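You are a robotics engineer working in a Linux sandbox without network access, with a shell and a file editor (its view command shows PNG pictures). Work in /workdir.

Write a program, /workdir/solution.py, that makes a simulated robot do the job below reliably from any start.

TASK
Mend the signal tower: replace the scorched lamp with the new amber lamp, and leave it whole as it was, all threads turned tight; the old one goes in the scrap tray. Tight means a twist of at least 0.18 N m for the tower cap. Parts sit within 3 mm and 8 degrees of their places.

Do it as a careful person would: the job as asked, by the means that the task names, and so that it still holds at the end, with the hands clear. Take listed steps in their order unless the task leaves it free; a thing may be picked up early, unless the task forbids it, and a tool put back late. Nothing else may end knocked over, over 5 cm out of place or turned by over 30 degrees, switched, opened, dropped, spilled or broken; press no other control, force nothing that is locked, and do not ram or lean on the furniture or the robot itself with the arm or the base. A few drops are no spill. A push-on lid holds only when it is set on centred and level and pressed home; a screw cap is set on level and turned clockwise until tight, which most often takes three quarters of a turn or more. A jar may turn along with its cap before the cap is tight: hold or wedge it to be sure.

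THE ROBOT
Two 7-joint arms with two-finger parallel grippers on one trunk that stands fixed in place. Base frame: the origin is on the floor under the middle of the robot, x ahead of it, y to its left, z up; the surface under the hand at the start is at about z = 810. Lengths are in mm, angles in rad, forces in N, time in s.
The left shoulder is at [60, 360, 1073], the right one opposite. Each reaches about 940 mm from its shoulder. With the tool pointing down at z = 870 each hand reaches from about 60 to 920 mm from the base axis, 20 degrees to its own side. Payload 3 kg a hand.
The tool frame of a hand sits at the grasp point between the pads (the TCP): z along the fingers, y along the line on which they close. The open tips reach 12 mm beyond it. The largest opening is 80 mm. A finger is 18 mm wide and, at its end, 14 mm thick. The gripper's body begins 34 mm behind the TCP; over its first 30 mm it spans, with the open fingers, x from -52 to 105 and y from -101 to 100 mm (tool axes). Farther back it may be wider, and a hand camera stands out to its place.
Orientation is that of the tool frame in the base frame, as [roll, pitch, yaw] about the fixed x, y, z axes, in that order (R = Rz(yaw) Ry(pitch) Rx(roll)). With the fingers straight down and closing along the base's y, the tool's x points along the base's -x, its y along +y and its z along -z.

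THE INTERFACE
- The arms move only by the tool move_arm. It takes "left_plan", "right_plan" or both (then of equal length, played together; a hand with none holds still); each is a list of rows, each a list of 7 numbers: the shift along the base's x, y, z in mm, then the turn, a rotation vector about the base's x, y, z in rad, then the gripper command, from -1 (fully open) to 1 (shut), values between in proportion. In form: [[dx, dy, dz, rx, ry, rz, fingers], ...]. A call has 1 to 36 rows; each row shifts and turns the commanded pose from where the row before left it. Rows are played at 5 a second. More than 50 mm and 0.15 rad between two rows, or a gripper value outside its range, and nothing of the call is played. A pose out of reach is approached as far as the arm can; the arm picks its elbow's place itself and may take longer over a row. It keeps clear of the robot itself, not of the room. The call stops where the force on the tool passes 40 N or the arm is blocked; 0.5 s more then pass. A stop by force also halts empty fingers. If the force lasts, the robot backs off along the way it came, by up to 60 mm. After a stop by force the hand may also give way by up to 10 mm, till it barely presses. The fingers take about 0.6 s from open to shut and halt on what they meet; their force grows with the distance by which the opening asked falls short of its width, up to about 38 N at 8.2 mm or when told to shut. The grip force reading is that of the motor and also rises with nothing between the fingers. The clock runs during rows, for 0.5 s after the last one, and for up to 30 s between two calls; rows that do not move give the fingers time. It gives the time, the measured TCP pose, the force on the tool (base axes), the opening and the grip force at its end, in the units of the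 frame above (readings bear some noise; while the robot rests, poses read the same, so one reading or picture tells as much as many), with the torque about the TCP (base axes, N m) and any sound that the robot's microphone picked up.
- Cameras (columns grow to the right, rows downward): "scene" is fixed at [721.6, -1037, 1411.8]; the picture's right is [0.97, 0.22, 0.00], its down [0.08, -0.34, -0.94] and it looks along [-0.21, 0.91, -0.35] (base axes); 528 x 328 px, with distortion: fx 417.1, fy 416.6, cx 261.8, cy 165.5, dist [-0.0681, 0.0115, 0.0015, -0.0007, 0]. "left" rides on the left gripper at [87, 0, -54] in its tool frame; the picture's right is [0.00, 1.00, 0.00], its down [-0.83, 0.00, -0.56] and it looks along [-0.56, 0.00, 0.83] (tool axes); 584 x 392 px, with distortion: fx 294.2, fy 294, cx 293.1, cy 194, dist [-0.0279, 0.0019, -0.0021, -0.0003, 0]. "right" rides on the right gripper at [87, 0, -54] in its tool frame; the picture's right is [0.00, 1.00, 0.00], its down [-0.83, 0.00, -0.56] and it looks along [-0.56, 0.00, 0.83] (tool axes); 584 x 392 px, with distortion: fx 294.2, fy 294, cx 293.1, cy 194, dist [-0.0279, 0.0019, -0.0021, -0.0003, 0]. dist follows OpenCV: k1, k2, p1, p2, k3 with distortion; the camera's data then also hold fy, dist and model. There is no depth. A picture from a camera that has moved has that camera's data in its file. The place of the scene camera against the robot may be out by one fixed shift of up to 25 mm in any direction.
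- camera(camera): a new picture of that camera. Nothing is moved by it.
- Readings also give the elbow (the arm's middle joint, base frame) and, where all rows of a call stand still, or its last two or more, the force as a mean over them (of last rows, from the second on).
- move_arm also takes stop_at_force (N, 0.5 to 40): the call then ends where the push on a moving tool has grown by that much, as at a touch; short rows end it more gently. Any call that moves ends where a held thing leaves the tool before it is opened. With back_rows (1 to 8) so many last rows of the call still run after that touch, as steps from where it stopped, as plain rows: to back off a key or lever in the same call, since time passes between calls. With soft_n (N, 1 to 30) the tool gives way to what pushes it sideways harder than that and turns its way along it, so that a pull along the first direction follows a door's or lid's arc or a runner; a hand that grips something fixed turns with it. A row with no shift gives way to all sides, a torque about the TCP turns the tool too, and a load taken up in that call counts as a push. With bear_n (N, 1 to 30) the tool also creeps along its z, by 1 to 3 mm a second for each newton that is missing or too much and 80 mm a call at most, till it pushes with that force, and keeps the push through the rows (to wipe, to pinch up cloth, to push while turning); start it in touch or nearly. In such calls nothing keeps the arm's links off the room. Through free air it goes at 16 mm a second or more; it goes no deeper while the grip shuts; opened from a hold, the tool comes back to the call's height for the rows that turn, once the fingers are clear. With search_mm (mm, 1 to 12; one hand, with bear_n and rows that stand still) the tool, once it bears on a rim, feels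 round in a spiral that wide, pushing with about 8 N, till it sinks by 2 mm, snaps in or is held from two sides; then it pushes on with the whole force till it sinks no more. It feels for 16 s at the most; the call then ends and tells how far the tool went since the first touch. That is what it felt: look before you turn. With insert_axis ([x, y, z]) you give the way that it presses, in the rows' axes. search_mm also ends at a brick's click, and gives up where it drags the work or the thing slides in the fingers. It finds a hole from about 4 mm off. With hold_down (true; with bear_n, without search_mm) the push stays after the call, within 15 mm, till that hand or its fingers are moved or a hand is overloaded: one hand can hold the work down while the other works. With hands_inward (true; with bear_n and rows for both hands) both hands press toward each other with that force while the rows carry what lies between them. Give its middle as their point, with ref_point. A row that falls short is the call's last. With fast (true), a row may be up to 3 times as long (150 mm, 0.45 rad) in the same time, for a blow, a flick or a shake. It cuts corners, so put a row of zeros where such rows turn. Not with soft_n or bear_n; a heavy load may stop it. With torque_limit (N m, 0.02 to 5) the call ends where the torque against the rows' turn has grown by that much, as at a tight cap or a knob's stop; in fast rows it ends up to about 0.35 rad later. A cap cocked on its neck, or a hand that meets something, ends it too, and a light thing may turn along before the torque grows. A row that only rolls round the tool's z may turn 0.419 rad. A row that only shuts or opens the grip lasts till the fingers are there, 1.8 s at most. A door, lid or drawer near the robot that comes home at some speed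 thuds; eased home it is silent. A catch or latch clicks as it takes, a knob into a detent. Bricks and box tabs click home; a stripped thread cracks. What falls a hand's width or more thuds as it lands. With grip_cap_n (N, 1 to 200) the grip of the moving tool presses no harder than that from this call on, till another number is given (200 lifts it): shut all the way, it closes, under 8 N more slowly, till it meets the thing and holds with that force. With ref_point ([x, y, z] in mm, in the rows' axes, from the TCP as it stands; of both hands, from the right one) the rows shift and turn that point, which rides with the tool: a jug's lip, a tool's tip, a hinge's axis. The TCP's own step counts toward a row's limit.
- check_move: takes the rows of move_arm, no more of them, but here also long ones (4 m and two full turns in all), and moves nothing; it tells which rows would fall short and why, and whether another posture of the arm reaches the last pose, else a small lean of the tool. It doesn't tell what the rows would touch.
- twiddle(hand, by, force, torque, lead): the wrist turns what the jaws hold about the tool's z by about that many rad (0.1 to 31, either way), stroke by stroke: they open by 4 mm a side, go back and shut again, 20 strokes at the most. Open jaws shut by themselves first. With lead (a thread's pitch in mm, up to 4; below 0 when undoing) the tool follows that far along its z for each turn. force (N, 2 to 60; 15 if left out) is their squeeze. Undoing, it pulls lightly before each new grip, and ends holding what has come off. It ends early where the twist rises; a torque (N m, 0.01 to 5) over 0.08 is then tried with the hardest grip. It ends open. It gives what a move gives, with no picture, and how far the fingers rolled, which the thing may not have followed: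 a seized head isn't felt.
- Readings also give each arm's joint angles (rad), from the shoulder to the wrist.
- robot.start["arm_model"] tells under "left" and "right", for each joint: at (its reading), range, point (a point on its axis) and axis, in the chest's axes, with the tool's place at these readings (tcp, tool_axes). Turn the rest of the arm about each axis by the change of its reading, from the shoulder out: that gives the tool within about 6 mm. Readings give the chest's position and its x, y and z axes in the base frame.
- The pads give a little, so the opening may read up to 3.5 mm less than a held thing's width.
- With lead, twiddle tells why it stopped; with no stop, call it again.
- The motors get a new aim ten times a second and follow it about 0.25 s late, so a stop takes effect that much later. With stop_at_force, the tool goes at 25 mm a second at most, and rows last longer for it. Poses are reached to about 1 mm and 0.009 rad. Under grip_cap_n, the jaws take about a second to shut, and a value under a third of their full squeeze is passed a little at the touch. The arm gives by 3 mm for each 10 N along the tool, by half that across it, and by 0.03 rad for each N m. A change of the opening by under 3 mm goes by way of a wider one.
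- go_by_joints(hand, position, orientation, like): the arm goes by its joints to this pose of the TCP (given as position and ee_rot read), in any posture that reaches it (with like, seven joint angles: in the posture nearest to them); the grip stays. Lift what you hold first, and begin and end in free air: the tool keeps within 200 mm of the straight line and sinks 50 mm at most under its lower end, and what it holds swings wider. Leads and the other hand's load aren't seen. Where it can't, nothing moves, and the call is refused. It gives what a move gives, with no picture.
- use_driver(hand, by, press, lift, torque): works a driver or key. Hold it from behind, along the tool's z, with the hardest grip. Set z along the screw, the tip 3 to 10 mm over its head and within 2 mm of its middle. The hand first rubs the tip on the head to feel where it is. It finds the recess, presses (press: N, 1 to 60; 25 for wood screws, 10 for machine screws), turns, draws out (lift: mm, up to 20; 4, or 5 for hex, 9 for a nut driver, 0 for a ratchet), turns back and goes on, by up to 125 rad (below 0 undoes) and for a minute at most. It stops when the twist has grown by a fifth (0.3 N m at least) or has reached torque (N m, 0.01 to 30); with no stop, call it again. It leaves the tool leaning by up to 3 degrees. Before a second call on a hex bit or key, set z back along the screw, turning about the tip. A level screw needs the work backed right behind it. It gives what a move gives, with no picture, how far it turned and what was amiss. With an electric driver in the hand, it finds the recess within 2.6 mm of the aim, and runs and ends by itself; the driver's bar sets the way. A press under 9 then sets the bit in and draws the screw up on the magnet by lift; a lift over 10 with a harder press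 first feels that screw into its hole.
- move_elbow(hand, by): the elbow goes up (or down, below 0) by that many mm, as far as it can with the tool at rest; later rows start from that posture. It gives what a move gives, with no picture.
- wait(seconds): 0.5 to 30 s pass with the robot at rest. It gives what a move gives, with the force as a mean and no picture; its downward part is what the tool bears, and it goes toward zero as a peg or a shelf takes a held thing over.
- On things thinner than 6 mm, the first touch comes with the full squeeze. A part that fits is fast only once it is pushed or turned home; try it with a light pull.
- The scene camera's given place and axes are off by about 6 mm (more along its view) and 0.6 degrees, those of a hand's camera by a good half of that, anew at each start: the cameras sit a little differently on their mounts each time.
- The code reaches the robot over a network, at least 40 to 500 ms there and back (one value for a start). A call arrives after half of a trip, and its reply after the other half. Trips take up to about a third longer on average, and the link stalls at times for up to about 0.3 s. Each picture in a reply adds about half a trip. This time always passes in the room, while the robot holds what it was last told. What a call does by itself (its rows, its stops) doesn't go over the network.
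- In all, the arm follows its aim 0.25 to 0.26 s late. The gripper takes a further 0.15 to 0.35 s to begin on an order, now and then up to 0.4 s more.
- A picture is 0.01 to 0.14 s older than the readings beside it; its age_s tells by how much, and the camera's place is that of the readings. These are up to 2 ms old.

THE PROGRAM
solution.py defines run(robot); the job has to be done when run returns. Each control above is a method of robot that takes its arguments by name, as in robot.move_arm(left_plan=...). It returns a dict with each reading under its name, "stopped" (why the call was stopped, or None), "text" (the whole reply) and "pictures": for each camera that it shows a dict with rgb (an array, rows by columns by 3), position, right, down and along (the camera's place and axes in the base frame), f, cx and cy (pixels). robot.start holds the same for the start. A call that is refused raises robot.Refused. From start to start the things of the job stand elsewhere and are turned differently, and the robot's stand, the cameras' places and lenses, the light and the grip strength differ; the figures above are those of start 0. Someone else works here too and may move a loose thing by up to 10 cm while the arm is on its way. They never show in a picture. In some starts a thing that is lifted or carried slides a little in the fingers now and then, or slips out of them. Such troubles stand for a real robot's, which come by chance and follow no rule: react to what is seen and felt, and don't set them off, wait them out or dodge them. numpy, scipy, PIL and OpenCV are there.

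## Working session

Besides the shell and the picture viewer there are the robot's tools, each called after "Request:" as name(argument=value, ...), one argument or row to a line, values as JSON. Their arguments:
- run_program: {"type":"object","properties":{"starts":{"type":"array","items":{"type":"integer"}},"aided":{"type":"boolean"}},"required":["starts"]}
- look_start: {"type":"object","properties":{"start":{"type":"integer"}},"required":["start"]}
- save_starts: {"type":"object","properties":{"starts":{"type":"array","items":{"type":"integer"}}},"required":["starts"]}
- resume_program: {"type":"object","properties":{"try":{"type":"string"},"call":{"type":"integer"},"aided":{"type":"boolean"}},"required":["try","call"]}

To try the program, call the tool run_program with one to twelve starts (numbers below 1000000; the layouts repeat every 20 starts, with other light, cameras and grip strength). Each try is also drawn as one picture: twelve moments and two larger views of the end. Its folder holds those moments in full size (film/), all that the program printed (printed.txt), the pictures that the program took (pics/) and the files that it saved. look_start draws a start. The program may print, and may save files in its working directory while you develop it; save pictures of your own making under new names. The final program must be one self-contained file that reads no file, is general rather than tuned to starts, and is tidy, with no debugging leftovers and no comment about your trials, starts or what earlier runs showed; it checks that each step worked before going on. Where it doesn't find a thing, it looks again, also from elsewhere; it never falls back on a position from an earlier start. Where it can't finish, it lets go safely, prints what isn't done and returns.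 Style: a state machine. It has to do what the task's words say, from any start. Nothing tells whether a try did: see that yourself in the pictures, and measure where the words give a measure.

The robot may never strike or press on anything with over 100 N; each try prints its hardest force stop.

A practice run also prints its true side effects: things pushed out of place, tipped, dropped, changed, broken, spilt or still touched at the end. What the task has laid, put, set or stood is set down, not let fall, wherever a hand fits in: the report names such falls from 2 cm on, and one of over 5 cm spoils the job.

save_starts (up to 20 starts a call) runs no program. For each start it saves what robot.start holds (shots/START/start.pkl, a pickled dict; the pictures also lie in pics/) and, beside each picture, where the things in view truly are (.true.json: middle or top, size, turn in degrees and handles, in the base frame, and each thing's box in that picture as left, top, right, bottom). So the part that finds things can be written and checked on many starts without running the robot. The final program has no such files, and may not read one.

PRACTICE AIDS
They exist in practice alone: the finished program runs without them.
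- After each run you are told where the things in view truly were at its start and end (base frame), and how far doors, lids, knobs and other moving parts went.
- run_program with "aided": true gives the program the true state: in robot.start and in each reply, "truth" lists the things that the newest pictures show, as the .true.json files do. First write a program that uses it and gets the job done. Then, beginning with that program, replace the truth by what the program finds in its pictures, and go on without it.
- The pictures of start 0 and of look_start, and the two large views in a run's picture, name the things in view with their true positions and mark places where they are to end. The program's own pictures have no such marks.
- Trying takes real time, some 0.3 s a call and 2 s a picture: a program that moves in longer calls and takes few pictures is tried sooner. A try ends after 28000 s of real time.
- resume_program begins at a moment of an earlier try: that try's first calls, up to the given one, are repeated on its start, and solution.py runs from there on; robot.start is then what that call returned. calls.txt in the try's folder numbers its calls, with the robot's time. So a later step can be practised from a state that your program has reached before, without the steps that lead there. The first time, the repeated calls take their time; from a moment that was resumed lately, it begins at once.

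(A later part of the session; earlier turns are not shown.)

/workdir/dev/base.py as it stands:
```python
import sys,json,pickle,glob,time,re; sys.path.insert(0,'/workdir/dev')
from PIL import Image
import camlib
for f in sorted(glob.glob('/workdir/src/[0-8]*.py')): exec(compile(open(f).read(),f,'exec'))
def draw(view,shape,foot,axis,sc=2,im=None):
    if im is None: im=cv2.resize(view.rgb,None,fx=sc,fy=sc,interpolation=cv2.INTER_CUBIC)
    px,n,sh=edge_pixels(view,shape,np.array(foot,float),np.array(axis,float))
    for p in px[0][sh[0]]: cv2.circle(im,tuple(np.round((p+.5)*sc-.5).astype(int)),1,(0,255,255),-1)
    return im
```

```bash
cd /workdir; cat src/40_room.py src/50_body.py src/60_plan.py
```

```text
# ---------------------------------------------------------------- the room

OWN_SPACE = 300.0            # so far ahead of the robot nothing stands
TRUNK_RADIUS = 70.0


def outside(*gaps):
    """Distance from a solid, given the distances past each pair of its faces."""
    return np.sqrt(sum(np.maximum(gap, 0) ** 2 for gap in gaps)) + np.minimum(np.maximum.reduce(gaps), 0)


def from_cylinder(points, foot, axis, radius, height):
    points = points - foot
    z = points @ axis
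    return outside(np.sqrt(np.maximum((points * points).sum(-1) - z * z, 0)) - radius, np.maximum(-z, z - height))


def without_specks(mask):
    """The mask with its small holes filled."""
    holes, _ = ndimage.label(~mask)
    return mask | (np.bincount(holes.ravel()) * CELL ** 2 < 1500)[holes]


class Room:
    """What is known of the desk and of the things on it."""

    def __init__(self):
        self.tower = None            # foot of the lowest lamp
        self.tray = None             # foot and long axis
        self.parts = []
        self.bare = np.zeros(GRID.shape[:2], bool)
        self.to_unknown = np.maximum(OWN_SPACE - GRID[..., 0], 0)
        self.to_edge = np.zeros(GRID.shape[:2])

    @property
    def desk(self):
        return NOMINAL_DESK if self.tower is None else self.tower[2] - STACK_FOOT

    @property
    def rod_top(self):
        return self.desk + ROD_TOP

    def seat(self, level):
        return self.tower + level * LAMP_BODY * UP

    def on_rod(self, part):
        return part.foot is not None and np.linalg.norm((part.foot - self.tower)[:2]) < 12

    @property
    def stack(self):
        return sorted(filter(self.on_rod, self.parts), key=lambda part: part.foot[2])

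    @property
    def loose(self):
        return [part for part in self.parts if part.foot is not None and not self.on_rod(part)]

    def past_tray(self, xy):
        """Distance past the tray's outline; below zero inside it."""
        foot, axis = self.tray
        local = np.abs((xy - foot[:2]) @ np.array([axis, np.cross(UP, axis)])[:, :2].T) - TRAY_HALF
        return outside(local[..., 0], local[..., 1])

    def in_tray(self, part):
        return part.foot is not None and self.tray is not None and self.past_tray(part.middle[:2]) < -15

    def map_desk(self, bare):
        """Take over a map of the bare desk. The known things stand on desk too, and the floor before it is free."""
        bare = bare | (np.linalg.norm(GRID - self.tower[:2], axis=-1) < FOOT_RADIUS + 25)
        for part in self.loose:
            bare |= np.linalg.norm(GRID - part.middle[:2], axis=-1) < RADIUS + 25
        if self.tray:
            bare |= self.past_tray(GRID) < 25
        self.bare = without_specks(bare)
        before = (np.cumsum(ndimage.binary_opening(self.bare, iterations=5), 0) == 0) & (GRID[..., 0] < self.tower[0] - 100)
        self.to_unknown = CELL * ndimage.distance_transform_edt(without_specks(bare | before))
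        self.to_edge = CELL * ndimage.distance_transform_edt(self.bare)

    def tower_balls(self):
        top = max([part.foot[2] + part.height for part in self.stack], default=self.tower[2])
        return bar(self.tower - 60 * UP, np.append(self.tower[:2], top - 12), RADIUS + 3)

    def gaps(self, centres, radii, leave_out=None):
        """For each row of balls, the least distance to each thing."""
        xy, z = centres[..., :2], centres[..., 2] - self.desk
        distances = [z, outside(at_cells(self.to_unknown, xy), z - UNKNOWN_HEIGHT),
                     np.linalg.norm(xy, axis=-1) - TRUNK_RADIUS]
        if self.tower is not None:
            foot = self.tower - STACK_FOOT * UP
            distances += [from_cylinder(centres, foot, UP, radius, height) for radius, height in
                          ((FOOT_RADIUS, FOOT_HEIGHT), (RADIUS, STACK_FOOT), (ROD_RADIUS, ROD_TOP))]
        if self.tray:
            distances.append(outside(np.abs(self.past_tray(xy) + 2) - 2, z - TRAY_HEIGHT))
        for part in self.parts:
            if part.foot is not None and part is not leave_out:
                body = min(part.height, LAMP_BODY)
                distances.append(from_cylinder(centres, part.foot, part.axis, RADIUS, body))
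        return np.stack([(distance - radii).min(-1) for distance in distances], -1)

    def free_spots(self, count):
        """The most open places on the desk near the tower."""
        from_tower = np.linalg.norm(GRID - self.tower[:2], axis=-1)
        spaces = [(self.to_edge, 55, 90), (self.to_unknown, 55, 140), (from_tower, FOOT_RADIUS + 45, 170)]
        spaces += [(np.linalg.norm(GRID - part.middle[:2], axis=-1), 85, 170) for part in self.loose]
        if self.tray:
            spaces.append((self.past_tray(GRID), 45, 120))
        score = -from_tower / 500
        for space, least, ample in spaces:
            score = np.where(space < least, -99, score - np.maximum((ample - space) / (ample - least), 0) ** 2)
        return [np.append(GRID[cell], self.desk) for cell in peaks(score, -50, count)]


# ---------------------------------------------------------------- the robot

FULL_OPENING = 80.0
ROLL_STEP = 0.39


class Trouble(Exception):
    """A step did not go as planned."""


@dataclass
class Grip:
    """A part in a hand, with its foot and axis in the tool frame."""

    hand: str
    part: Part
    foot: np.ndarray
    axis: np.ndarray

    @property
    def tilt(self):
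        """The tool's tilt at which the part is upright."""
        return np.degrees(np.arctan2(self.axis[0], -self.axis[2]))


class Body:
    """The robot's latest readings and its elementary moves."""

    def __init__(self, robot):
        self.robot, self.readings = robot, robot.start
        start = robot.start
        self.arms = {hand: Arm(start["arm_model"][hand], np.array(start["chest position"]), start["chest axes"])
                     for hand in HANDS}
        self.mounts = {camera: np.zeros(6) for camera in (*HANDS, "scene")}
        self.openings = dict.fromkeys(HANDS, FULL_OPENING)
        self.grip = None             # the part that is being carried
        self.steadying = None        # the hand that is round the tower's housing
        position, orientation = self.pose("left")
        picture = start["pictures"]["left"]
        self.eye_in_tool = (picture["position"] - position) @ orientation
        self.sight_in_tool = unit(picture["along"] - 0.15 * np.array(picture["down"])) @ orientation

    def pose(self, hand):
        rotation = Rotation.from_euler("xyz", self.readings[f"{hand}_ee_rot"])
        return np.array(self.readings[f"{hand}_position"], float), rotation.as_matrix()

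    def joints(self, hand):
        return np.array(self.readings[f"{hand}_joint angles"], float)

    def width(self, hand):
        return self.readings[f"{hand}_width"]

    def holds(self, hand):
        return self.openings[hand] == 0 and abs(self.width(hand) - 2 * RADIUS) < 4

    def call(self, control, **arguments):
        """Use a control; returns why it was stopped, or None."""
        try:
            self.readings = getattr(self.robot, control)(**arguments)
        except self.robot.Refused as refusal:
            raise Trouble(f"{control} was refused: {refusal}") from refusal
        return self.readings["stopped"]

    def rows(self, hand, count, shift=(0, 0, 0), rotation=(0, 0, 0), **options):
        """Spread a shift and a turn evenly over so many rows."""
        row = [*(np.concatenate([shift, rotation]) / count).tolist(), 1 - 2 * self.openings[hand] / FULL_OPENING]
        for done in range(0, count, 36):
            stopped = self.call("move_arm", **{f"{hand}_plan": [row] * min(36, count - done)}, **options)
            if stopped:
                return stopped
        return None

    def slide(self, hand, position, orientation=None, step=25.0, **options):
        """Go straight to a pose, by at most `step` mm a row."""
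        here, frame = self.pose(hand)
        rotation = np.zeros(3) if orientation is None else turn_between(frame, orientation)
        count = max(np.linalg.norm(position - here) / step, np.linalg.norm(rotation) / 0.1, 1)
        return self.rows(hand, int(np.ceil(count)), position - here, rotation, **options)

    def roll(self, hand, angle, rise=0.0, step=ROLL_STEP, **options):
        """Turn about the tool's z (above zero: anticlockwise seen from behind it), drawing back by `rise`."""
        back = -self.pose(hand)[1][:, 2]
        return self.rows(hand, int(np.ceil(abs(angle) / step)), rise * back, angle * back, **options)

    def set_fingers(self, hand, opening):
        if self.openings[hand] != opening:
            self.openings[hand] = opening
            self.rows(hand, 1)

    def swing(self, hand, q):
        """Go by the joints to a posture."""
        position, orientation = (a[0] for a in self.arms[hand].pose(q))
        stopped = self.call("go_by_joints", hand=hand, position=position.tolist(), like=q.tolist(),
                            orientation=Rotation.from_matrix(orientation).as_euler("xyz").tolist())
        if stopped:
            raise Trouble(f"the {hand} arm was stopped on its way: {stopped}")

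    def in_tool(self, hand):
        """Balls of the hand and of what it holds."""
        grip = self.grip
        if grip and grip.hand == hand:
            return np.vstack([hand_balls(2 * RADIUS), grip.part.balls(grip.foot, grip.axis)])
        return hand_balls(self.width(hand))

    def placed(self, hand, balls):
        position, orientation = self.pose(hand)
        return np.column_stack([balls[:, :3] @ orientation.T + position, balls[:, 3]])

    def view(self, camera, picture):
        """A picture taken where the arms are now, with what they cover left out."""
        balls = []
        for hand in HANDS:
            own = hand_balls(self.width(hand))
            if hand == camera:
                balls.append(self.placed(hand, own[own[:, 2] > -35] + [0, 0, 0, 1.5]))
            else:
                centres, radii, _ = self.arms[hand].balls(self.joints(hand), own)
                balls.append(np.column_stack([centres[0], radii]))
        return View(picture, self.mounts[camera]).behind(np.vstack(balls))

    def look(self, hand):
        self.call("wait", seconds=0.5)
        return self.view(hand, self.robot.camera(camera=hand)["pictures"][hand])


# ---------------------------------------------------------------- planning

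HEADINGS = np.arange(-180, 180, 10.0)
SWIVELS = np.array([-0.9, -0.45, 0.0, 0.45, 0.9])
LEAST_GAP, ROUTE_GAP = 2.0, 20.0
ROLL_MARGIN = 0.5


@dataclass
class Stance:
    """A pose of the tool at its work, and the posture from which it goes straight to it."""

    hand: str
    position: np.ndarray
    orientation: np.ndarray
    hover: np.ndarray
    cost: float


def cheapest(stances):
    return min(filter(None, stances), key=lambda stance: stance.cost, default=None)


def other(hand):
    return HANDS[1 - HANDS.index(hand)]


class Planner:
    """Chooses postures and routes that keep the arm clear. One arm moves at a time, while the other is parked."""

    def __init__(self, body, room):
        self.body, self.room = body, room
        self.rest, self.chance = {}, np.random.default_rng(0)
        for hand, arm in body.arms.items():
            place = arm.shoulder * [1, 1.15, 1] + [300, 0, 200]
            self.rest[hand] = arm.solve(place, tool_frame(180, 0), [0, -0.6, 0, 2.2, 0, 1.5, 0])[0][0]

    def parked(self, hand):
        """Where an arm stays while the other one works: at rest, unless it steadies the tower."""
        return self.body.joints(hand) if hand == self.body.steadying else self.rest[hand]

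    def gaps(self, hand, q, in_tool, leave_out=None, other_at=None):
        """For each posture, the least distance to each thing in the room and to the other arm."""
        centres, radii, _ = self.body.arms[hand].balls(q, in_tool)
        arm = self.body.arms[other(hand)]
        links = arm.links(self.parked(other(hand)) if other_at is None else other_at)
        elbow, wrist, tcp = ((links[j][0] @ point + links[j][1])[0]
                             for j, point in ((3, arm.points[3]), (5, arm.points[5]), (6, arm.tcp)))
        limbs = [from_cylinder(centres, a, unit(b - a), 0, np.linalg.norm(b - a)) - 130 - radii
                 for a, b in ((elbow, wrist), (wrist, tcp))]
        return np.column_stack([self.room.gaps(centres, radii, leave_out), np.minimum(*limbs).min(-1)])

    def postures(self, hand, positions, orientations):
        """Postures with the elbow in several places for each pose: the index of the pose, and the joints."""
        arm = self.body.arms[hand]
        index, swivel = (a.ravel() for a in np.meshgrid(np.arange(len(positions)), SWIVELS))
        side = np.sign(arm.shoulder[1])
        wrist = positions[index] - 200 * orientations[index, :, 2] - arm.shoulder
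        bearing = np.arctan2(wrist[:, 1], wrist[:, 0])
        heading = np.arctan2(orientations[index, 0, 1], -orientations[index, 1, 1])
        middle = (arm.low[6] + arm.high[6]) / 2
        seed = np.tile([0.0, 0.3, 0.0, 1.9, 0.0, 1.0, 0.0], (len(index), 1))
        seed[:, 0], seed[:, 2] = -side * bearing - swivel, 1.3 * swivel
        seed[:, 6] = (side * (heading - bearing - np.pi) - middle + np.pi) % (2 * np.pi) - np.pi + middle
        q, reached = arm.solve(positions[index], orientations[index], seed, 30)
        return index[reached], q[reached]

    def strain(self, hand, q):
        """Cost of postures near the joints' limits, nearly stretched, or with the elbow far over."""
        arm = self.body.arms[hand]
        spare = np.minimum(q - arm.low, arm.high - q)
        return (np.exp(-(spare - JOINT_MARGIN) / 0.12).sum(1) + np.exp((0.7 - q[:, 3]) / 0.15)
                + 0.15 * q[:, 2] ** 2 + 0.05 * q[:, 4] ** 2)

    def stance(self, hand, positions, orientations, run_in, in_tool, leave_out=None, extra=0.0, roll_end=None):
        """The best of these poses to go straight to from the offset `run_in`, or None if none is clear.

        `extra` is a cost for each pose; `roll_end` asks for the last joint near that reading.
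        """
        arm = self.body.arms[hand]
        index, q = self.postures(hand, positions, orientations)
        cost = np.broadcast_to(extra, len(positions))[index].astype(float)
        shares = np.linspace(0, 1, int(np.ceil(np.linalg.norm(run_in, axis=-1).max() / 30)) + 1)
        for share in shares:
            if not len(q):
                return None
            q, reached = arm.solve((positions + share * run_in)[index], orientations[index], q, 10)
            gaps = self.gaps(hand, q, in_tool, leave_out)
            risk = np.exp(-np.maximum(gaps, 0) / 9).sum(1) + self.strain(hand, q)
            cost += risk if share == 0 else risk / len(shares)
            keep = np.flatnonzero(reached & (gaps.min(1) > LEAST_GAP))
            index, q, cost = index[keep], q[keep], cost[keep]
        if not len(q):
            return None
        cost += 0.02 * np.abs(q - self.body.joints(hand)).sum(1)
        if roll_end is not None:
            cost += np.abs(q[:, 6] - roll_end)
        best = cost.argmin()
        return Stance(hand, positions[index[best]], orientations[index[best]], q[best], cost[best])

    def roll_limit(self, hand, sense):
        """Reading of the last joint at which a stroke in this sense (above zero: anticlockwise) ends."""
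        arm = self.body.arms[hand]
        return arm.high[6] - ROLL_MARGIN if sense * arm.shoulder[1] > 0 else arm.low[6] + ROLL_MARGIN

    def viewpoint(self, hand, target, distances, tilts, best_heading=None):
        """A stance from which the hand's camera looks at the target, past the tower if that isn't the target."""
        distance, heading, tilt = (a.ravel() for a in np.meshgrid(distances, HEADINGS[::2], tilts))
        orientations = tool_frame(heading, tilt)
        eyes = target - distance[:, None] * (orientations @ self.body.sight_in_tool)
        extra = distance / 300 + np.abs(tilt - tilts[0]) / 100
        if best_heading is not None:
            extra = extra + (1 - np.cos(np.radians(heading - best_heading))) * 3
        if self.room.tower is not None and np.linalg.norm((target - self.room.tower)[:2]) > FOOT_RADIUS:
            rays = np.linspace(eyes, target + 0 * eyes, 20)
            gap = from_cylinder(rays, self.room.tower - STACK_FOOT * UP, UP, RADIUS, ROD_TOP).min(0)
            extra = extra + 2 * np.exp(-gap / 15)
        return self.stance(hand, eyes - orientations @ self.body.eye_in_tool, orientations, 0 * UP,
                           self.body.in_tool(hand) + [0, 0, 0, 10], extra=extra)

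    def waypoints(self, hand, start, goal):
        """Postures above and behind both ends of a way, and the resting posture with the hand turned like them."""
        arm, found = self.body.arms[hand], []
        ways = np.array([UP, UP, unit([-1, 0, 1])])
        for end in (start, goal):
            (position,), (orientation,) = arm.pose(end)
            ways[1] = unit(UP - orientation[:, 2])
            q = np.tile(end, (len(ways), 1))
            for distance in np.arange(50, 401, 70):
                q, reached = arm.solve(position + distance * ways, orientation, q, 15)
                found += list(q[reached])
            found.append(np.append(self.rest[hand][:6], end[6]))
        return found

    def shortest(self, hand, nodes):
        """The shortest clear way by the joints from the first posture to the second through any others, or None."""
        in_tool, other_at = self.body.in_tool(hand), self.body.joints(other(hand))
        gaps = self.gaps(hand, nodes, in_tool, other_at=other_at)
        least = np.minimum(gaps[:2].min(0) - 1, LEAST_GAP)
        usable = (gaps >= least).all(1)
        nodes, gaps = nodes[usable], gaps[usable]
        wanted = np.maximum(np.minimum(gaps - 3, ROUTE_GAP), least)
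        lengths = np.linalg.norm((nodes[:, None] - nodes) * [1, 1, 1, 1, 0.5, 0.5, 0.3], axis=-1) + 0.3
        lengths += np.add.outer(*[np.maximum(ROUTE_GAP - gaps.min(1), 0) / 40] * 2)
        cleared = set()
        for _ in range(400):
            distances, before = dijkstra(lengths, indices=1, return_predecessors=True)
            if np.isinf(distances[0]):
                break
            path = [0]
            while path[-1] != 1:
                path.append(before[path[-1]])
            for a, b in set(zip(path, path[1:])) - cleared:
                steps = np.linspace(nodes[a], nodes[b], int(np.abs(nodes[a] - nodes[b]).max() / 0.03) + 3)
                if (self.gaps(hand, steps, in_tool, other_at=other_at) < np.minimum(wanted[a], wanted[b])).any():
                    lengths[a, b] = lengths[b, a] = np.inf
                    break
                cleared.add((a, b))
            else:
                return nodes[path]
        return None

    def route(self, hand, goal):
        """Postures that lead the arm to the goal; more waypoints are drawn at random if the plain ones don't do."""
        arm, start = self.body.arms[hand], self.body.joints(hand)
        nodes = np.array([start, goal, *self.waypoints(hand, start, goal)])
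        for _ in range(4):
            path = self.shortest(hand, nodes)
            if path is not None:
                return path
            drawn = nodes[self.chance.integers(len(nodes), size=(30, 2))].mean(1) + self.chance.normal(0, 0.2, (30, 7))
            nodes = np.vstack([nodes, np.clip(drawn, arm.low + 0.2, arm.high - 0.2)])
        raise Trouble(f"no clear way for the {hand} arm")

    def travel(self, hand, goal):
        """Bring the arm to a posture, with the other one parked."""
        for arm, q in ((other(hand), self.parked(other(hand))), (hand, goal)):
            if np.abs(self.body.joints(arm) - q).max() > (0.005 if arm == hand else 0.15):
                path = self.route(arm, q)
                for a, b in zip(path, path[1:]):
                    for step in np.linspace(a, b, int(np.abs(b - a)[:6].max() / 1.2) + 2)[1:]:
                        self.body.swing(arm, step)
```

```bash
cd /workdir; sed -n 1,330p src/70_job.py
```

```text
# ---------------------------------------------------------------- the job

GRIP_TILTS = (0, 20, -20, 32, -32, 40, 46)
DESK_LIFT, ROD_LIFT = 60.0, 22.0
NARROW_OPENING = 62.0
HOUSING_WAIST, HOUSING_RUN_IN, HOUSING_TILTS = 12.0, 90.0, (78, 83, 88)
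TOUCH = 3.0                  # N
TIGHT = 0.36                 # N m: twice what counts as tight
MOST_TROUBLES = 14


class State(Enum):
    FIND = auto()
    SURVEY = auto()
    DECIDE = auto()
    SEARCH = auto()
    UNSCREW = auto()
    TAKE = auto()
    PARK = auto()
    SCRAP = auto()
    THREAD = auto()
    TIGHTEN = auto()
    INSPECT = auto()
    RECOVER = auto()
    LEAVE = auto()
    DONE = auto()


def heading_of(orientation):
    return np.degrees(np.arctan2(orientation[0, 1], -orientation[1, 1]))


def nominal_grip(hand, part, tilt):
    axis = UP @ tool_frame(0, tilt)
    return Grip(hand, part, -part.waist * axis, axis)


class Job:
    """The state machine. DECIDE picks each step from where the things are, so a mishap only changes what comes next."""

    def __init__(self, robot):
        self.body, self.room = Body(robot), Room()
        self.planner = Planner(self.body, self.room)
        self.cap, self.new, self.old = Part("cap"), Part("new lamp", "amber"), None
        self.goal = []               # the parts of the mended tower, from the bottom up
        self.subject = None          # the part that the next step is about
        self.views = []              # the pictures of the survey
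        self.hand = HANDS[0]         # the hand that worked last
        self.tight = self.mended = False
        self.troubles = 0

    def run(self):
        state = State.FIND
        while state is not State.DONE:
            try:
                state = getattr(self, state.name.lower())()
            except Trouble as trouble:
                print(f"{state.name}: {trouble}")
                self.troubles += 1
                state = State.RECOVER if self.troubles < MOST_TROUBLES else State.LEAVE

    @property
    def missing(self):
        grip = self.body.grip
        return [part for part in self.room.parts if part.foot is None and not (grip and grip.part is part)]

    # ---- looking

    def go(self, stance, what):
        if stance is None:
            raise Trouble(f"no clear place for a hand to {what}")
        self.hand = stance.hand
        self.planner.travel(stance.hand, stance.hover)

    def look_at(self, target, hands=HANDS, distances=(220, 280, 340), tilts=(20, 0, 45), heading=None):
        """A picture of the target from a clear place. A hand that holds a part keeps it upright."""
        grip = self.body.grip
        if grip:
            hands, tilts = [grip.hand], [grip.tilt]
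        stances = [self.planner.viewpoint(hand, target, distances, tilts, heading) for hand in hands]
        self.go(cheapest(stances), "look from")
        return self.body.look(self.hand)

    def clear_of_held(self, view):
        grip = self.body.grip
        if grip is None:
            return view
        return view.behind(self.body.placed(grip.hand, grip.part.balls(grip.foot, grip.axis)))

    def notice(self, view):
        """Bring the places of the tray and the loose parts up to date, as far as the picture shows them."""
        room, grip = self.room, self.body.grip
        view = self.clear_of_held(view).behind(room.tower_balls())
        if room.tray and edge_support(view, Tray, *room.tray)[1][0] > 70:
            room.tray = fit_tray(view, *room.tray)
        room.tray = room.tray or find_tray(view, room.desk)
        for part in room.parts:
            if grip and part is grip.part or room.on_rod(part):
                continue
            if part.foot is not None and view.shows_whole(part.shape(), part.foot, part.axis):
                *pose, share = fit_part(view, part, part.foot, part.axis)
                part.foot, part.axis = pose if share > 0.5 else (None, None)
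            if part.foot is None:
                part.foot, part.axis = find_part(view, part, room.desk, room.bare | (not self.goal)) or (None, None)

    def check_tower(self, view):
        """Fit the tower, and see whether a part has left its top or a missing one has dropped back on it."""
        room, believed = self.room, self.room.stack
        view, stacks = self.clear_of_held(view), [believed, believed[:-1]]
        if self.cap not in believed:
            stacks += [believed + [part] for part in self.missing if part.colour or len(believed) == LAMP_COUNT]
        fits = [fit_stack(view, stack, room.tower) for stack in stacks]
        best = np.argmax([share + 0.1 * (stack is believed) for stack, (_, share) in zip(stacks, fits)])
        (foot, share), stack = fits[best], stacks[best]
        if share < 0.5:
            raise Trouble("the tower doesn't look as it should")
        for part in believed:
            part.foot = part.foot + foot - room.tower if part in stack else None
        room.tower = foot
        if len(stack) > len(believed):
            stack[-1].foot, stack[-1].axis = room.seat(len(believed)), UP
        return stack is believed

    def check_grip(self, view):
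        """Measure how the part sits in the hand, since it may have slid."""
        grip = self.body.grip
        if not self.body.holds(grip.hand):
            raise Trouble(f"the {grip.part.name} is no longer in the hand")
        foot, axis, share = fit_held(view, grip.part, self.body.pose(grip.hand), grip.foot, grip.axis)
        if share > 0.5:
            grip.foot, grip.axis = foot, axis

    # ---- stances

    def lift_for(self, foot):
        """How far a part with this foot is lifted to be free."""
        on_rod = np.linalg.norm((foot - self.room.tower)[:2]) < 12
        return self.room.rod_top + ROD_LIFT - foot[2] if on_rod else DESK_LIFT

    def put_stance(self, grip, feet, opening=FULL_OPENING, extra=0.0):
        """The best stance to stand the gripped part on one of these places."""
        index, heading = (a.ravel() for a in np.meshgrid(np.arange(len(feet)), HEADINGS))
        orientations = tool_frame(heading, grip.tilt)
        return self.planner.stance(grip.hand, np.array(feet)[index] - orientations @ grip.foot, orientations,
                                   self.lift_for(feet[0]) * UP, hand_balls(opening), grip.part,
                                   np.broadcast_to(extra, len(feet))[index])

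    def seat_stance(self, grip):
        return self.put_stance(grip, [self.room.seat(self.goal.index(grip.part))])

    def tray_stance(self, grip):
        foot, axis = self.room.tray
        shifts = np.array([(0, 0), (-14, 0), (14, 0), (0, -10), (0, 10)])
        feet = foot + TRAY_FLOOR * UP + shifts @ [axis, np.cross(UP, axis)]
        return self.put_stance(grip, feet, NARROW_OPENING, np.abs(shifts).sum(1) / 60)

    def spot_stance(self, grip):
        for spot in self.room.free_spots(12):
            stance = self.put_stance(grip, [spot])
            if stance and stance.cost < 2.5:
                return stance
        return None

    def grip_stance(self, part):
        """The stance and grip with which to take a part, chosen with an eye to where it has to go."""
        room, options = self.room, []
        for hand in HANDS:
            for tilt in GRIP_TILTS:
                grip = nominal_grip(hand, part, tilt)
                stance = self.put_stance(grip, [part.foot])
                if stance:
                    options.append((stance.cost + 0.15 * (hand != self.hand), stance, grip))
        best = (np.inf, None, None)
        for cost, stance, grip in sorted(options, key=lambda option: option[0]):
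            if cost < best[0]:
                if part is self.old:
                    onward = self.tray_stance(grip)
                else:
                    onward = self.spot_stance(grip) if room.on_rod(part) else self.seat_stance(grip)
                cost += onward.cost if onward else 8
                if cost < best[0]:
                    best = (cost, stance, grip)
        return best[1:]

    def cap_stance(self, hand, sense):
        """A stance over the cap with room to turn the hand all round, at the start of a stroke in this sense."""
        angle = np.radians(HEADINGS)
        sweep = np.column_stack([95 * np.cos(angle), 95 * np.sin(angle), 0 * angle - 60, 0 * angle + 22])
        positions = np.tile(self.cap.foot + self.cap.waist * UP, (len(HEADINGS), 1))
        return self.planner.stance(hand, positions, tool_frame(HEADINGS, 0), DESK_LIFT * UP,
                                   np.vstack([hand_balls(FULL_OPENING), sweep]), self.cap,
                                   roll_end=self.planner.roll_limit(hand, -sense))

    def housing_stance(self, hand):
        """A stance with the fingers round the housing under the lamps."""
        orientations = tool_frame(*(a.ravel() for a in np.meshgrid(HEADINGS, HOUSING_TILTS)))
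        back = -unit(orientations[:, :, 2] * [1, 1, 0])
        return self.planner.stance(hand, self.room.tower - HOUSING_WAIST * UP + 4 * back, orientations,
                                   HOUSING_RUN_IN * back, hand_balls(FULL_OPENING))

    # ---- handling

    def come_down(self, position, orientation):
        """Move over a pose and go straight down to it, stopping at any touch."""
        body, hand = self.body, self.hand
        body.slide(hand, np.append(position[:2], body.pose(hand)[0][2]), orientation, stop_at_force=2 * TOUCH)
        if body.slide(hand, position, orientation, stop_at_force=2 * TOUCH):
            raise Trouble("the hand met something on its way down")

    def close_on(self, name):
        self.body.set_fingers(self.hand, 0)
        if not self.body.holds(self.hand):
            raise Trouble(f"the fingers didn't close on the {name}")

    def take_up(self, part):
        """Lift the part that the fingers have closed on."""
        body, hand = self.body, self.hand
        position, orientation = body.pose(hand)
        lift = self.lift_for(part.foot)
        options = {"soft_n": 2, "step": 8} if self.room.on_rod(part) else {}
        foot = (part.foot - position) @ orientation * [1, 0, 1]
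        body.grip = Grip(hand, part, foot, part.axis @ orientation)
        part.foot = part.axis = None
        if body.slide(hand, position + lift * UP, **options) or not body.holds(hand):
            raise Trouble(f"the {part.name} didn't come up with the hand")

    def held_foot(self):
        position, orientation = self.body.pose(self.hand)
        return position + orientation @ self.body.grip.foot

    def hold_over(self, xy, height):
        """Hold the part upright with its foot over a place."""
        body, grip = self.body, self.body.grip
        orientation = tool_frame(heading_of(body.pose(self.hand)[1]), grip.tilt)
        if body.slide(self.hand, np.append(xy, height) - orientation @ grip.foot, orientation, stop_at_force=2 * TOUCH):
            raise Trouble(f"the {grip.part.name} was stopped in the air")

    def lower(self, level, **options):
        """Lower the part till it touches; returns how far its foot then is above the level."""
        body, hand = self.body, self.hand
        target = body.pose(hand)[0] + (level - 5 - self.held_foot()[2]) * UP
        stopped = body.slide(hand, target, step=3, stop_at_force=TOUCH, **options)
        if not body.holds(hand):
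            raise Trouble(f"the {body.grip.part.name} slipped out")
        if not stopped:
            raise Trouble(f"the {body.grip.part.name} came down on nothing")
        return self.held_foot()[2] - level

    def let_go(self, foot, opening=FULL_OPENING):
        """Open the fingers, note where the part now stands, and lift the hand clear of it."""
        body, hand, part = self.body, self.hand, self.body.grip.part
        body.set_fingers(hand, opening)
        body.grip, part.foot, part.axis = None, foot, UP
        if body.slide(hand, body.pose(hand)[0] + self.lift_for(foot) * UP, stop_at_force=2 * TOUCH):
            raise Trouble(f"the hand caught on something as it left the {part.name}")
        body.set_fingers(hand, FULL_OPENING)

    def set_down(self, stance, opening=FULL_OPENING):
        """Stand the held part where the stance has it, unless something has come into the way."""
        body, room, grip = self.body, self.room, self.body.grip
        foot = stance.position + stance.orientation @ grip.foot
        self.go(stance, "set a part down")
        view = body.look(self.hand)
        self.check_grip(view)
        self.notice(view)
        if any(np.linalg.norm((part.middle - foot)[:2]) < 2 * RADIUS + 10 for part in room.loose):
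            raise Trouble("something has come to stand on the chosen place")
        self.hold_over(foot[:2], foot[2] + DESK_LIFT - 10)
        if self.lower(foot[2]) > 5:
            raise Trouble(f"the {grip.part.name} met something before it was down")
        self.let_go(np.append(self.held_foot()[:2], foot[2]), opening)
        self.notice(body.look(self.hand))

    def stroke(self, sense):
        """The angle that the hand can still turn in this sense."""
        return sense * abs(self.planner.roll_limit(self.hand, sense) - self.body.joints(self.hand)[6])

    def steady_tower(self, stance):
        """Grip the tower's housing, so that it can't turn along with the cap."""
        body, room = self.body, self.room
        offset = stance.position - room.tower
        self.go(stance, "steady the tower")
        body.set_fingers(self.hand, FULL_OPENING)
        self.check_tower(body.look(self.hand))
        if np.linalg.norm(room.tower + offset - stance.position) > 8:
            raise Trouble("the tower has been moved")
        body.steadying = self.hand
        if body.slide(self.hand, room.tower + offset, stance.orientation, stop_at_force=2 * TOUCH):
            raise Trouble("the hand met something on its way to the housing")
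        self.close_on("housing")

    def release_tower(self):
        body, hand = self.body, self.body.steadying
        if hand:
            body.set_fingers(hand, FULL_OPENING)
            position, orientation = body.pose(hand)
            body.slide(hand, position - HOUSING_RUN_IN * unit(orientation[:, 2] * [1, 1, 0]), stop_at_force=2 * TOUCH)
            body.steadying = None

    def reach_for_cap(self, sense):
        """Steady the tower with one hand, and bring the other one down round the cap, open."""
        body = self.body
        pairs = [(self.cap_stance(hand, sense), self.housing_stance(other(hand))) for hand in HANDS]
        pairs = [pair for pair in pairs if all(pair)]
        if not pairs:
            raise Trouble("no clear places for one hand at the cap and the other at the housing")
        turner, holder = min(pairs, key=lambda pair: pair[0].cost + pair[1].cost)
        self.steady_tower(holder)
        stance = self.cap_stance(turner.hand, sense)
        self.go(stance, "turn the cap")
        body.set_fingers(self.hand, FULL_OPENING)
        if not self.check_tower(body.look(self.hand)):
            raise Trouble("the cap isn't on the tower")
        self.come_down(self.cap.foot + self.cap.waist * UP, stance.orientation)

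    def centre_on_cap(self):
        body = self.body
        body.slide(self.hand, self.cap.foot + self.cap.waist * UP, tool_frame(heading_of(body.pose(self.hand)[1]), 0))

    def comes_away(self):
        """Pull lightly at what the hand holds, after easing any push from the side."""
        body, hand = self.body, self.hand
        body.rows(hand, 2, soft_n=1)
        start = body.pose(hand)[0][2]
        body.rows(hand, 5, 5 * UP, stop_at_force=TOUCH + 1)
        return body.pose(hand)[0][2] - start > 1.5

    def twist(self):
```

```bash
cd /workdir; sed -n 331,560p src/70_job.py; cat src/90_dev.py; cat dev/off.py dev/p1.py
```

```text
        """The clockwise twist that the hand holds on the cap."""
        readings = []
        for _ in range(3):
            self.body.call("wait", seconds=0.5)
            readings.append(self.body.readings[f"{self.hand}_moment"][2])
        return np.mean(readings)

    # ---- the states

    def find(self):
        """Find the tower, in the first pictures or from other places at that height."""
        body, room = self.body, self.room
        self.views = [body.view(camera, body.robot.start["pictures"][camera]) for camera in (*HANDS, "scene")]
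        room.tower = find_tower(self.views)
        self.views.pop()
        for x, y in ((600, 100), (600, -200), (600, 400), (800, 0), (600, -500), (400, 0)):
            if room.tower is None:
                self.views.append(self.look_at(np.array([x, y, NOMINAL_DESK]), distances=[520], tilts=[20]))
                room.tower = find_tower(self.views[-1:])
        if room.tower is None:
            return State.LEAVE
        room.tower[2] = NOMINAL_DESK + STACK_FOOT
        return State.SURVEY

    def survey(self):
        """Look at the tower from all round with both hands: this sets the cameras right and maps the desk."""
        body, room = self.body, self.room
        lamps = [Part("lamp", "any", room.seat(level), UP) for level in range(LAMP_COUNT)]
        self.cap.foot, self.cap.axis = room.seat(LAMP_COUNT), UP
        room.parts = [*lamps, self.cap, self.new]
        for view in self.views:
            self.notice(view)
        close = []
        for hand, side in (("right", -1), ("left", 1)):
            for heading, tilts in ((-130, (0, 55)), (100, (0, 55)), (-10, (65, 50))):
                room.map_desk(bare_desk(self.views, room.tower, room.desk, 1))
                close.append(self.look_at(room.seat(2.5), [hand], (200, 240, 280, 320, 360), tilts, side * heading))
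                self.views.append(close[-1])
        room.tower = calibrate(close, [body.mounts[hand] for hand in HANDS], room.tower)
        if room.tower is None:
            raise Trouble("the views of the tower don't agree")
        burns = []
        for level, lamp in enumerate(lamps):
            lamp.foot = room.seat(level)
            lamp.colour, burn = read_lamp(close, lamp.foot)
            lamp.name = f"{lamp.colour} lamp"
            burns.append(burn)
        if not all(lamp.colour for lamp in lamps) or max(burns) < 0.08:
            raise Trouble("can't tell the lamps' colours, or which one is scorched")
        self.cap.foot = room.seat(LAMP_COUNT)
        self.old = lamps[np.argmax(burns)]
        self.old.name, self.old.burnt = "scorched lamp", True
        self.goal = [self.new if lamp is self.old else lamp for lamp in lamps] + [self.cap]
        for view in close:
            self.notice(view)
        room.map_desk(bare_desk(self.views, room.tower, room.desk, 2))
        return State.DECIDE

    def decide(self):
        room, grip = self.room, self.body.grip
        if not self.goal:
            return State.SURVEY if room.tower is not None else State.FIND
        stack = room.stack
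        sound = stack == self.goal[:len(stack)]
        wanted = self.goal[len(stack)] if sound and stack != self.goal else None
        if grip:
            if grip.part is self.old and room.tray:
                return State.SCRAP
            return State.THREAD if grip.part is wanted else State.PARK
        if not room.tray or self.missing:
            return State.SEARCH
        if not sound:
            self.subject = stack[-1]
            return State.UNSCREW if self.subject is self.cap else State.TAKE
        self.subject = wanted if room.in_tray(self.old) else self.old
        if self.subject:
            return State.TAKE
        return State.INSPECT if self.tight else State.TIGHTEN

    def search(self):
        """Look over the desk from one place after another till everything is found."""
        room = self.room
        for shift in ((0, 150), (0, -200), (-120, 0), (120, 0), (0, 350), (0, -400)):
            self.notice(self.look_at(np.append(room.tower[:2] + shift, room.desk), distances=(340, 420, 500)))
            if room.tray and not self.missing:
                return State.DECIDE
        raise Trouble("not everything was found")

    def unscrew(self):
        body, cap = self.body, self.cap
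        self.tight = False
        self.reach_for_cap(1)
        for _ in range(10):
            self.close_on(cap.name)
            angle = self.stroke(1)
            rise = THREAD_PITCH * angle / (2 * np.pi)
            if body.roll(self.hand, angle, rise):
                raise Trouble("the cap won't turn")
            cap.foot = cap.foot + rise * UP
            if self.comes_away():
                cap.foot = np.append(cap.foot[:2], body.pose(self.hand)[0][2] - cap.waist)
                self.release_tower()
                self.take_up(cap)
                return State.DECIDE
            body.set_fingers(self.hand, FULL_OPENING)
            body.roll(self.hand, -angle)
            self.centre_on_cap()
        raise Trouble("the cap doesn't come off")

    def take(self):
        body, room, part = self.body, self.room, self.subject
        stance, grip = self.grip_stance(part)
        self.go(stance, f"take the {part.name}")
        body.set_fingers(self.hand, FULL_OPENING)
        planned, view = part.foot, body.look(self.hand)
        if room.on_rod(part):
            self.check_tower(view)
        else:
            self.notice(view)
        if part.foot is None or np.linalg.norm(part.foot - planned) > 8:
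            return State.DECIDE
        self.come_down(part.foot - stance.orientation @ grip.foot, stance.orientation)
        self.close_on(part.name)
        self.take_up(part)
        return State.DECIDE

    def park(self):
        stance = self.spot_stance(self.body.grip)
        if stance is None:
            raise Trouble("no free place on the desk")
        self.set_down(stance)
        return State.DECIDE

    def scrap(self):
        room, grip = self.room, self.body.grip
        self.notice(self.look_at(room.tray[0]))
        stance = room.tray and self.tray_stance(grip)
        if not stance:
            return State.PARK
        self.set_down(stance, NARROW_OPENING)
        return State.DECIDE

    def thread(self):
        """Lower the held part over the rod till it sits on the one below."""
        body, room, grip = self.body, self.room, self.body.grip
        stance = self.seat_stance(grip)
        if stance is None:
            return State.PARK
        level = self.goal.index(grip.part)
        self.check_tower(self.look_at(room.seat(level), heading=heading_of(stance.orientation)))
        self.go(self.seat_stance(grip), f"set the {grip.part.name} on")
        self.check_grip(body.look(self.hand))
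        seat = room.seat(level)
        self.hold_over(seat[:2], room.rod_top + 4)
        gap = self.lower(seat[2], soft_n=1)
        if gap > 6:
            body.rows(self.hand, 2, bear_n=4, search_mm=6, insert_axis=[0, 0, -1])
            gap = self.lower(seat[2], soft_n=1)
        if gap > 6:
            raise Trouble(f"the {grip.part.name} doesn't go down the rod")
        self.let_go(seat + (grip.part is self.cap) * gap * UP)
        self.check_tower(body.look(self.hand))
        return State.DECIDE

    def tighten(self):
        body, cap = self.body, self.cap
        self.reach_for_cap(-1)
        for _ in range(10):
            self.close_on(cap.name)
            angle = self.stroke(-1)
            rise = THREAD_PITCH * angle / (2 * np.pi)
            stopped = body.roll(self.hand, angle, rise, step=0.1, torque_limit=0.2)
            while stopped and self.twist() < TIGHT:
                body.roll(self.hand, -0.05)
            if stopped:
                break
            cap.foot = cap.foot + rise * UP
            body.set_fingers(self.hand, FULL_OPENING)
            body.roll(self.hand, -angle)
            self.centre_on_cap()
        else:
            raise Trouble("the cap doesn't get tight")
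        self.tight = True
        body.set_fingers(self.hand, FULL_OPENING)
        body.slide(self.hand, body.pose(self.hand)[0] + DESK_LIFT * UP)
        self.release_tower()
        return State.DECIDE

    def inspect(self):
        self.check_tower(self.look_at(self.room.seat(2.5), tilts=[0, 65]))
        self.mended = True
        return State.LEAVE

    def recover(self):
        """Lift the hand clear, and see again what it holds and what is on the tower."""
        body, room, hand = self.body, self.room, self.hand
        self.release_tower()
        if not body.holds(hand):
            body.grip = None
        if body.grip is None:
            body.set_fingers(hand, max(body.openings[hand], NARROW_OPENING))
        position = body.pose(hand)[0]
        by_tower = room.tower is not None and np.linalg.norm((position - room.tower)[:2]) < FOOT_RADIUS
        rise = (room.rod_top + ROD_LIFT if by_tower else room.desk + DESK_LIFT) + LAMP_BODY - position[2]
        if rise > 0:
            body.slide(hand, position + rise * UP, step=8, soft_n=2)
        if not body.holds(hand):
            body.grip = None
            body.set_fingers(hand, FULL_OPENING)
        if self.goal:
            view = self.look_at(room.seat(len(room.stack) - 1), distances=(260, 320), tilts=[20])
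            self.check_tower(view)
            self.notice(view)
        return State.DECIDE

    def leave(self):
        for hand in HANDS:
            self.planner.travel(hand, self.planner.rest[hand])
        return State.DONE


def run(robot):
    Job(robot).run()


# ---- dev trailer
import os, pickle, time, traceback
np.set_printoptions(precision=1, suppress=True, linewidth=200)
_D = {"n": 0, "truth": {}, "t0": time.time()}


def _log(*a):
    _print(f"[{_D['n']:3d} {time.time() - _D['t0']:4.0f}s]", *a, *_D.pop("shares", []), file=_D.get("log"), flush=True)


_print = print


def print(*a):
    if _D.get("log"):
        _log("!!", *a)
    _print(f"[{_D['n']}]", *a)


def _true(name):
    name = {"cap": "tower cap", "new lamp": "amber lamp"}.get(name, name)
    return _D["truth"].get(name)


def _grab(reply):
    for t in reply.get("truth") or []:
        if "centre" in t:
            _D["truth"][t["name"]] = t


class _Robot:
    def __init__(self, robot):
        self._r, self.start, self.Refused = robot, robot.start, robot.Refused
        _grab(robot.start)

    def __getattr__(self, name):
        def call(**k):
            reply = getattr(self._r, name)(**k)
            _D["n"] += 1
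            _grab(reply)
            if _D.get("record"):
                with open("replies.pkl", "ab") as f:
                    pickle.dump((name, k, dict(reply, pictures={c: {a: b for a, b in p.items() if a != "rgb"} for c, p in (reply.get("pictures") or {}).items()})), f)
            h = k.get("hand") or ("left" if "left_plan" in k else "right" if "right_plan" in k else None)
            if name == "go_by_joints":
                d = np.abs(np.array(reply[h + "_joint angles"]) - k["like"]).max()
                _log("  J", h, np.array(k["position"]), "dq %.2f" % d, np.round(reply[h + "_joint angles"], 2).tolist(), reply["stopped"] or "")
            elif name == "move_arm":
                rows = np.array(k[h + "_plan"])
                o = {a: b for a, b in k.items() if "plan" not in a}
                _log("  M", h[0], len(rows), rows[:, :3].sum(0), "r%.2f" % np.linalg.norm(rows[:, 3:6].sum(0)), "->", reply[h + "_position"], "F", reply[h + "_contact_force"],
                     "Mz", reply[h + "_moment"][2], "w", reply[h + "_width"], " ".join(f"{a[:6]}={b}" for a, b in o.items()), (reply["stopped"] or "")[8:110])
            elif name == "camera":
                _log("  C", k["camera"])
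            return reply
        return call


def _wrap(name, after=None, before=False):
    f = getattr(Job, name)

    def g(self, *a, **k):
        if before:
            _log(name.upper(), getattr(self.subject, "name", "") if name == "take" else "")
        r = f(self, *a, **k)
        if after:
            after(self, r)
        return r
    setattr(Job, name, g)


def _err(name, middle, axis):
    t = _true(name)
    return "" if t is None else f"err {middle - t['centre']} tilt {np.degrees(np.arccos(np.clip(axis[2], -1, 1))):.1f}/{t['tilt']}"


def _parts(job, r=None):
    _log("   parts:", "; ".join(f"{p.name} " + ("?" if p.foot is None else f"{p.foot} {_err(p.name, p.middle, p.axis)}") for p in job.room.parts if not job.room.on_rod(p)),
         "tray", job.room.tray and job.room.tray[0])


def _tower(job, r=None):
    t = _true("blue lamp")
    _log("   tower", job.room.tower, t and job.room.tower + [0, 0, 21.5] - t["centre"])


def _grip(job, r=None):
    g = job.body.grip
    p, R = job.body.pose(g.hand)
    _log("   grip", g.foot, "tilt %.1f" % g.tilt, _err(g.part.name, p + R @ (g.foot + g.part.height / 2 * g.axis), R @ g.axis))


def _survey(job, r):
    _tower(job)
    _log("   mounts", {h: (m * [1, 1, 1, 1000, 1000, 1000]).round(1).tolist() for h, m in job.body.mounts.items() if h != "scene"}, [p.name for p in job.goal])
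    if _D.get("record"): cv2.imwrite("map.png", (job.room.bare * 128 + (job.room.to_unknown > 0) * 127).astype(np.uint8)[::-1, ::-1])


def _dump(job, r=None):
    state = dict(room=job.room.__dict__, mounts=job.body.mounts, grip=job.body.grip and job.body.grip.__dict__, hand=job.hand, tight=job.tight,
                 readings={k: v for k, v in job.body.readings.items() if k.startswith(("left", "right"))}, goal=job.goal, cap=job.cap, new=job.new, old=job.old, openings=job.body.openings)
    def plain(x):
        if isinstance(x, Part): return ("part", x.name)
        if isinstance(x, dict): return {k: plain(v) for k, v in x.items()}
        if isinstance(x, list): return [plain(v) for v in x]
        return x
    state = plain(state)
    state["parts"] = [p.__dict__ for p in job.room.parts]
    for k in ("to_unknown", "to_edge"): state["room"][k] = state["room"][k].astype(np.float16)
    state["extra"] = {k: v for k, v in job.__dict__.items() if isinstance(v, (int, float, bool)) }
    if _D.get("record"): pickle.dump(state, open(f"state{_D['n']:03d}.pkl", "wb"))


def _load(job, path):
    state = pickle.load(open(path, "rb"))
    parts = {p["name"]: Part(**p) for p in state["parts"]}
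    def back(x):
        if isinstance(x, tuple) and isinstance(x[0], str): return parts[x[1]]
        if isinstance(x, dict): return {k: back(v) for k, v in x.items()}
        if isinstance(x, list): return [back(v) for v in x]
        return x.astype(float) if isinstance(x, np.ndarray) and x.dtype == np.float16 else x
    state = back(state)
    job.room.__dict__.update(state["room"])
    for h in HANDS: job.body.mounts[h][:] = state["mounts"][h]
    job.body.openings.update(state["openings"])
    job.body.grip = state["grip"] and Grip(**state["grip"])
    for k in ("hand", "tight", "goal", "cap", "new", "old"): setattr(job, k, state[k])


for _s in State:
    if _s.name not in ("DONE", "DECIDE"):
        _wrap(_s.name.lower(), before=True)
_wrap("decide", _dump)
_wrap("notice", _parts)
_wrap("check_tower", _tower)
_wrap("check_grip", _grip)
_wrap("survey", _survey)
_wrap("twist", lambda job, r: _log("   twist %.3f" % r))
def _spy(name):
    f = globals()[name]
    def g(*a, **k):
        r = f(*a, **k)
        _D.setdefault("shares", []).append(f"{name[4:]}:{r[-1]:.2f}")
        return r
    globals()[name] = g
for _n in ("fit_part", "fit_held", "fit_standing"):
    _spy(_n)
_go = Job.go
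def _go2(self, stance, what):
    if stance:
        _log("  go", what, stance.hand, "h%.0f" % heading_of(stance.orientation), "t%.0f" % np.degrees(np.arctan2(stance.orientation[2, 0], -stance.orientation[2, 2])), "cost %.2f" % stance.cost)
    _go(self, stance, what)
Job.go = _go2


RESUME = None


def run(robot):
    _D["record"] = True
    _D["log"] = open("log.txt", "w")
    wrapped = _Robot(robot)
    if RESUME:
        wrapped.start = pickle.load(open(f"/workdir/runs/{RESUME[0]}/start.pkl", "rb"))
        _D["n"] = RESUME[1]
    pickle.dump(dict(wrapped.start), open("start.pkl", "wb"))
    job = Job(wrapped)
    if RESUME:
        path = f"/workdir/runs/{RESUME[0]}/state{RESUME[1]:03d}.pkl"
        _load(job, path)
        job.body.readings = pickle.load(open(path, "rb"))["readings"]
        job.find = lambda: State.DECIDE
    try:
        _experiment(job) if "_experiment" in globals() else job.run()
    except Exception:
        print(traceback.format_exc())
    print("END mended", job.mended, "troubles", job.troubles, "t", "real %.0f" % (time.time() - _D["t0"]))
exec(open('/workdir/dev/base.py').read())
exec(open('/workdir/src/90_dev.py').read())
class FakeR:
    class Refused(Exception): pass
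    def __init__(s,n): s.start=pickle.load(open(f'/workdir/shots/{n%20}/start.pkl','rb'))
def load(run,n):
    j=Job(FakeR(int(run.split('start')[1]))); p=f'/workdir/runs/{run}/state{n:03d}.pkl'; _load(j,p)
    r=pickle.load(open(p,'rb')).get('readings')
    if r: j.body.readings=r
    return j
def pic(j,run,n,w=None):
    f=glob.glob(f'/workdir/runs/{run}/pics/{n:03d}_[lr]*.png')[0]; h='left' if 'left' in f else 'right'
    v=View(camlib.load(f),j.body.mounts[h])
    R=v.given_axes@np.array([[0,1,0],[-.8276,0,-.5613],[-.5613,0,.8276]]); p=v.given-R@[87,0,-54]
    b=hand_balls(w or 80); b=b[b[:,2]>-35]; v=v.behind(np.column_stack([b[:,:3]@R.T+p,b[:,3]+1.5])); v.tool=(p,R); return v
class Replay:
    class Refused(Exception): pass
    def __init__(s,run,upto=10**9):
        d=f'/workdir/runs/{run}'; s.start=pickle.load(open(d+'/start.pkl','rb')); s.q=[]; s.pics=sorted(f for f in glob.glob(d+'/pics/*.png') if '/000_' not in f)
        with open(d+'/replies.pkl','rb') as f:
            try:
                while len(s.q)<upto: s.q.append(pickle.load(f))
            except EOFError: pass
        k=0
        for n,a,r in s.q:
            for c in r['pictures']: r['pictures'][c]['file']=s.pics[k]; k+=1
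    def __getattr__(s,name):
        def call(**k):
            if not s.q: raise EOFError
            if name=='camera' or name=='wait':
                while s.q and s.q[0][0]!=name: s.q.pop(0)
            n,a,r=s.q[0]
            if n!=name: return s.last
            s.q.pop(0)
            for p in r['pictures'].values(): p['rgb']=np.array(Image.open(p['file']).convert('RGB'))
            if name!='camera': s.last=r
            return r
        return call
def replay(run,upto=10**9):
    j=Job(_Robot(Replay(run,upto)))
    try: j.run()
    except EOFError: pass
    return j
exec(open('/workdir/dev/off.py').read())
def surveyed(run):
    n=int(sorted(glob.glob(f'/workdir/runs/{run}/state*.pkl'))[0][-7:-4]); return load(run,n)
def ds(s): return 'None' if s is None else f"{s.hand[0]} h{heading_of(s.orientation):.0f} t{np.degrees(np.arctan2(s.orientation[2,0],-s.orientation[2,2])):.0f} c{s.cost:.2f}"
RUNS=['013_start0','013_start3']+[f'014_start{s}' for s in (1,2,4,5,6,7,8,9,10,11,12,13)]
def views_of(j,run,count=6):
    fs=sorted(f for f in glob.glob(f'/workdir/runs/{run}/pics/*.png') if '/000_' not in f)[:count]
    return [pic(j,run,int(f.split('/')[-1][:3])) for f in fs]
```

View /workdir/start0/pics/000_scene.png

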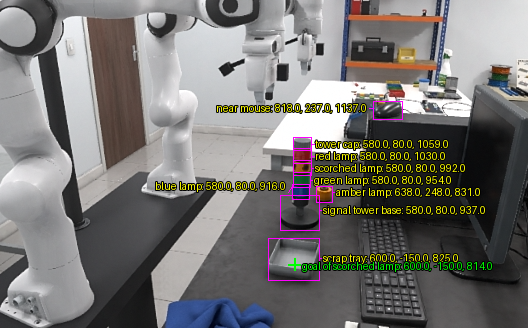

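```bash
cd /workdir; cat dev/t.py; cat dev/base.py; ls runs/013_start0 runs/014_start5 runs/014_start5/pics; cat runs/013_start0/log.txt 2>/dev/null | head -5; ls runs/013_start0/film
```

```text
exec(open('/workdir/dev/p1.py').read())
_ls=least_squares
def least_squares(*a,**k):
    global LAST
    LAST=_ls(*a,**k); return LAST
for run in RUNS:
    j=surveyed(run); r=j.room; V0=views_of(j,run)
    true=np.append(np.round(r.tower[:2],-1),895)
    for h in HANDS: j.body.mounts[h][:]=0
    t=time.time(); tw=calibrate(V0,[j.body.mounts[h] for h in HANDS],true+[7,-7,0]); t=time.time()-t
    res=LAST.fun[12:].reshape(-1,6)
    if tw is None: print(run,'fail',res); continue
    V=[v.behind(np.vstack([r.tower_balls(),j.new.balls(j.new.foot,UP)])) for v in V0]
    s=low_clutter(V,tw[2]-85); d=GRID-r.tower[:2]; kb=(d[...,0]>190)&(d[...,0]<300)&(d[...,1]>-200)&(d[...,1]<20)
    print(run,tw-true,'%.0fs'%(t),len(res),'rms',np.sqrt((res[:,:3]**2).mean()).round(2),np.sqrt((res[:,3:5]**2).mean()).round(2),[(j.body.mounts[h]*[1,1,1,1e3,1e3,1e3]).round(0).astype(int).tolist() for h in HANDS],'kb %.2f'%np.percentile(s[kb],10))
import sys,json,pickle,glob,time,re; sys.path.insert(0,'/workdir/dev')
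from PIL import Image
import camlib
for f in sorted(glob.glob('/workdir/src/[0-8]*.py')): exec(compile(open(f).read(),f,'exec'))
def draw(view,shape,foot,axis,sc=2,im=None):
    if im is None: im=cv2.resize(view.rgb,None,fx=sc,fy=sc,interpolation=cv2.INTER_CUBIC)
    px,n,sh=edge_pixels(view,shape,np.array(foot,float),np.array(axis,float))
    for p in px[0][sh[0]]: cv2.circle(im,tuple(np.round((p+.5)*sc-.5).astype(int)),1,(0,255,255),-1)
    return im
runs/013_start0:
calls.txt
film
film.png
map.png
pics
printed.txt
replies.pkl
solution.py
start.pkl
state026.pkl
state066.pkl
state076.pkl
state084.pkl
state094.pkl
state101.pkl
state115.pkl
state126.pkl
state143.pkl
state150.pkl
state162.pkl
state166.pkl
state169.pkl
state176.pkl
state189.pkl
state261.pkl

runs/014_start5:
calls.txt
film
film.png
log.txt
map.png
pics
printed.txt
replies.pkl
solution.py
start.pkl
state027.pkl

runs/014_start5/pics:
000_left.json
000_left.png
000_right.json
000_right.png
000_scene.json
000_scene.png
007_right.json
007_right.png
011_right.json
011_right.png
017_right.json
017_right.png
025_left.json
025_left.png
029_left.json
029_left.png
035_left.json
035_left.png
00_0s.png
01_27s.png
02_62s.png
03_85s.png
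04_109s.png
05_136s.png
06_172s.png
07_219s.png
08_282s.png
09_362s.png
10_457s.png
11_537s.png
```

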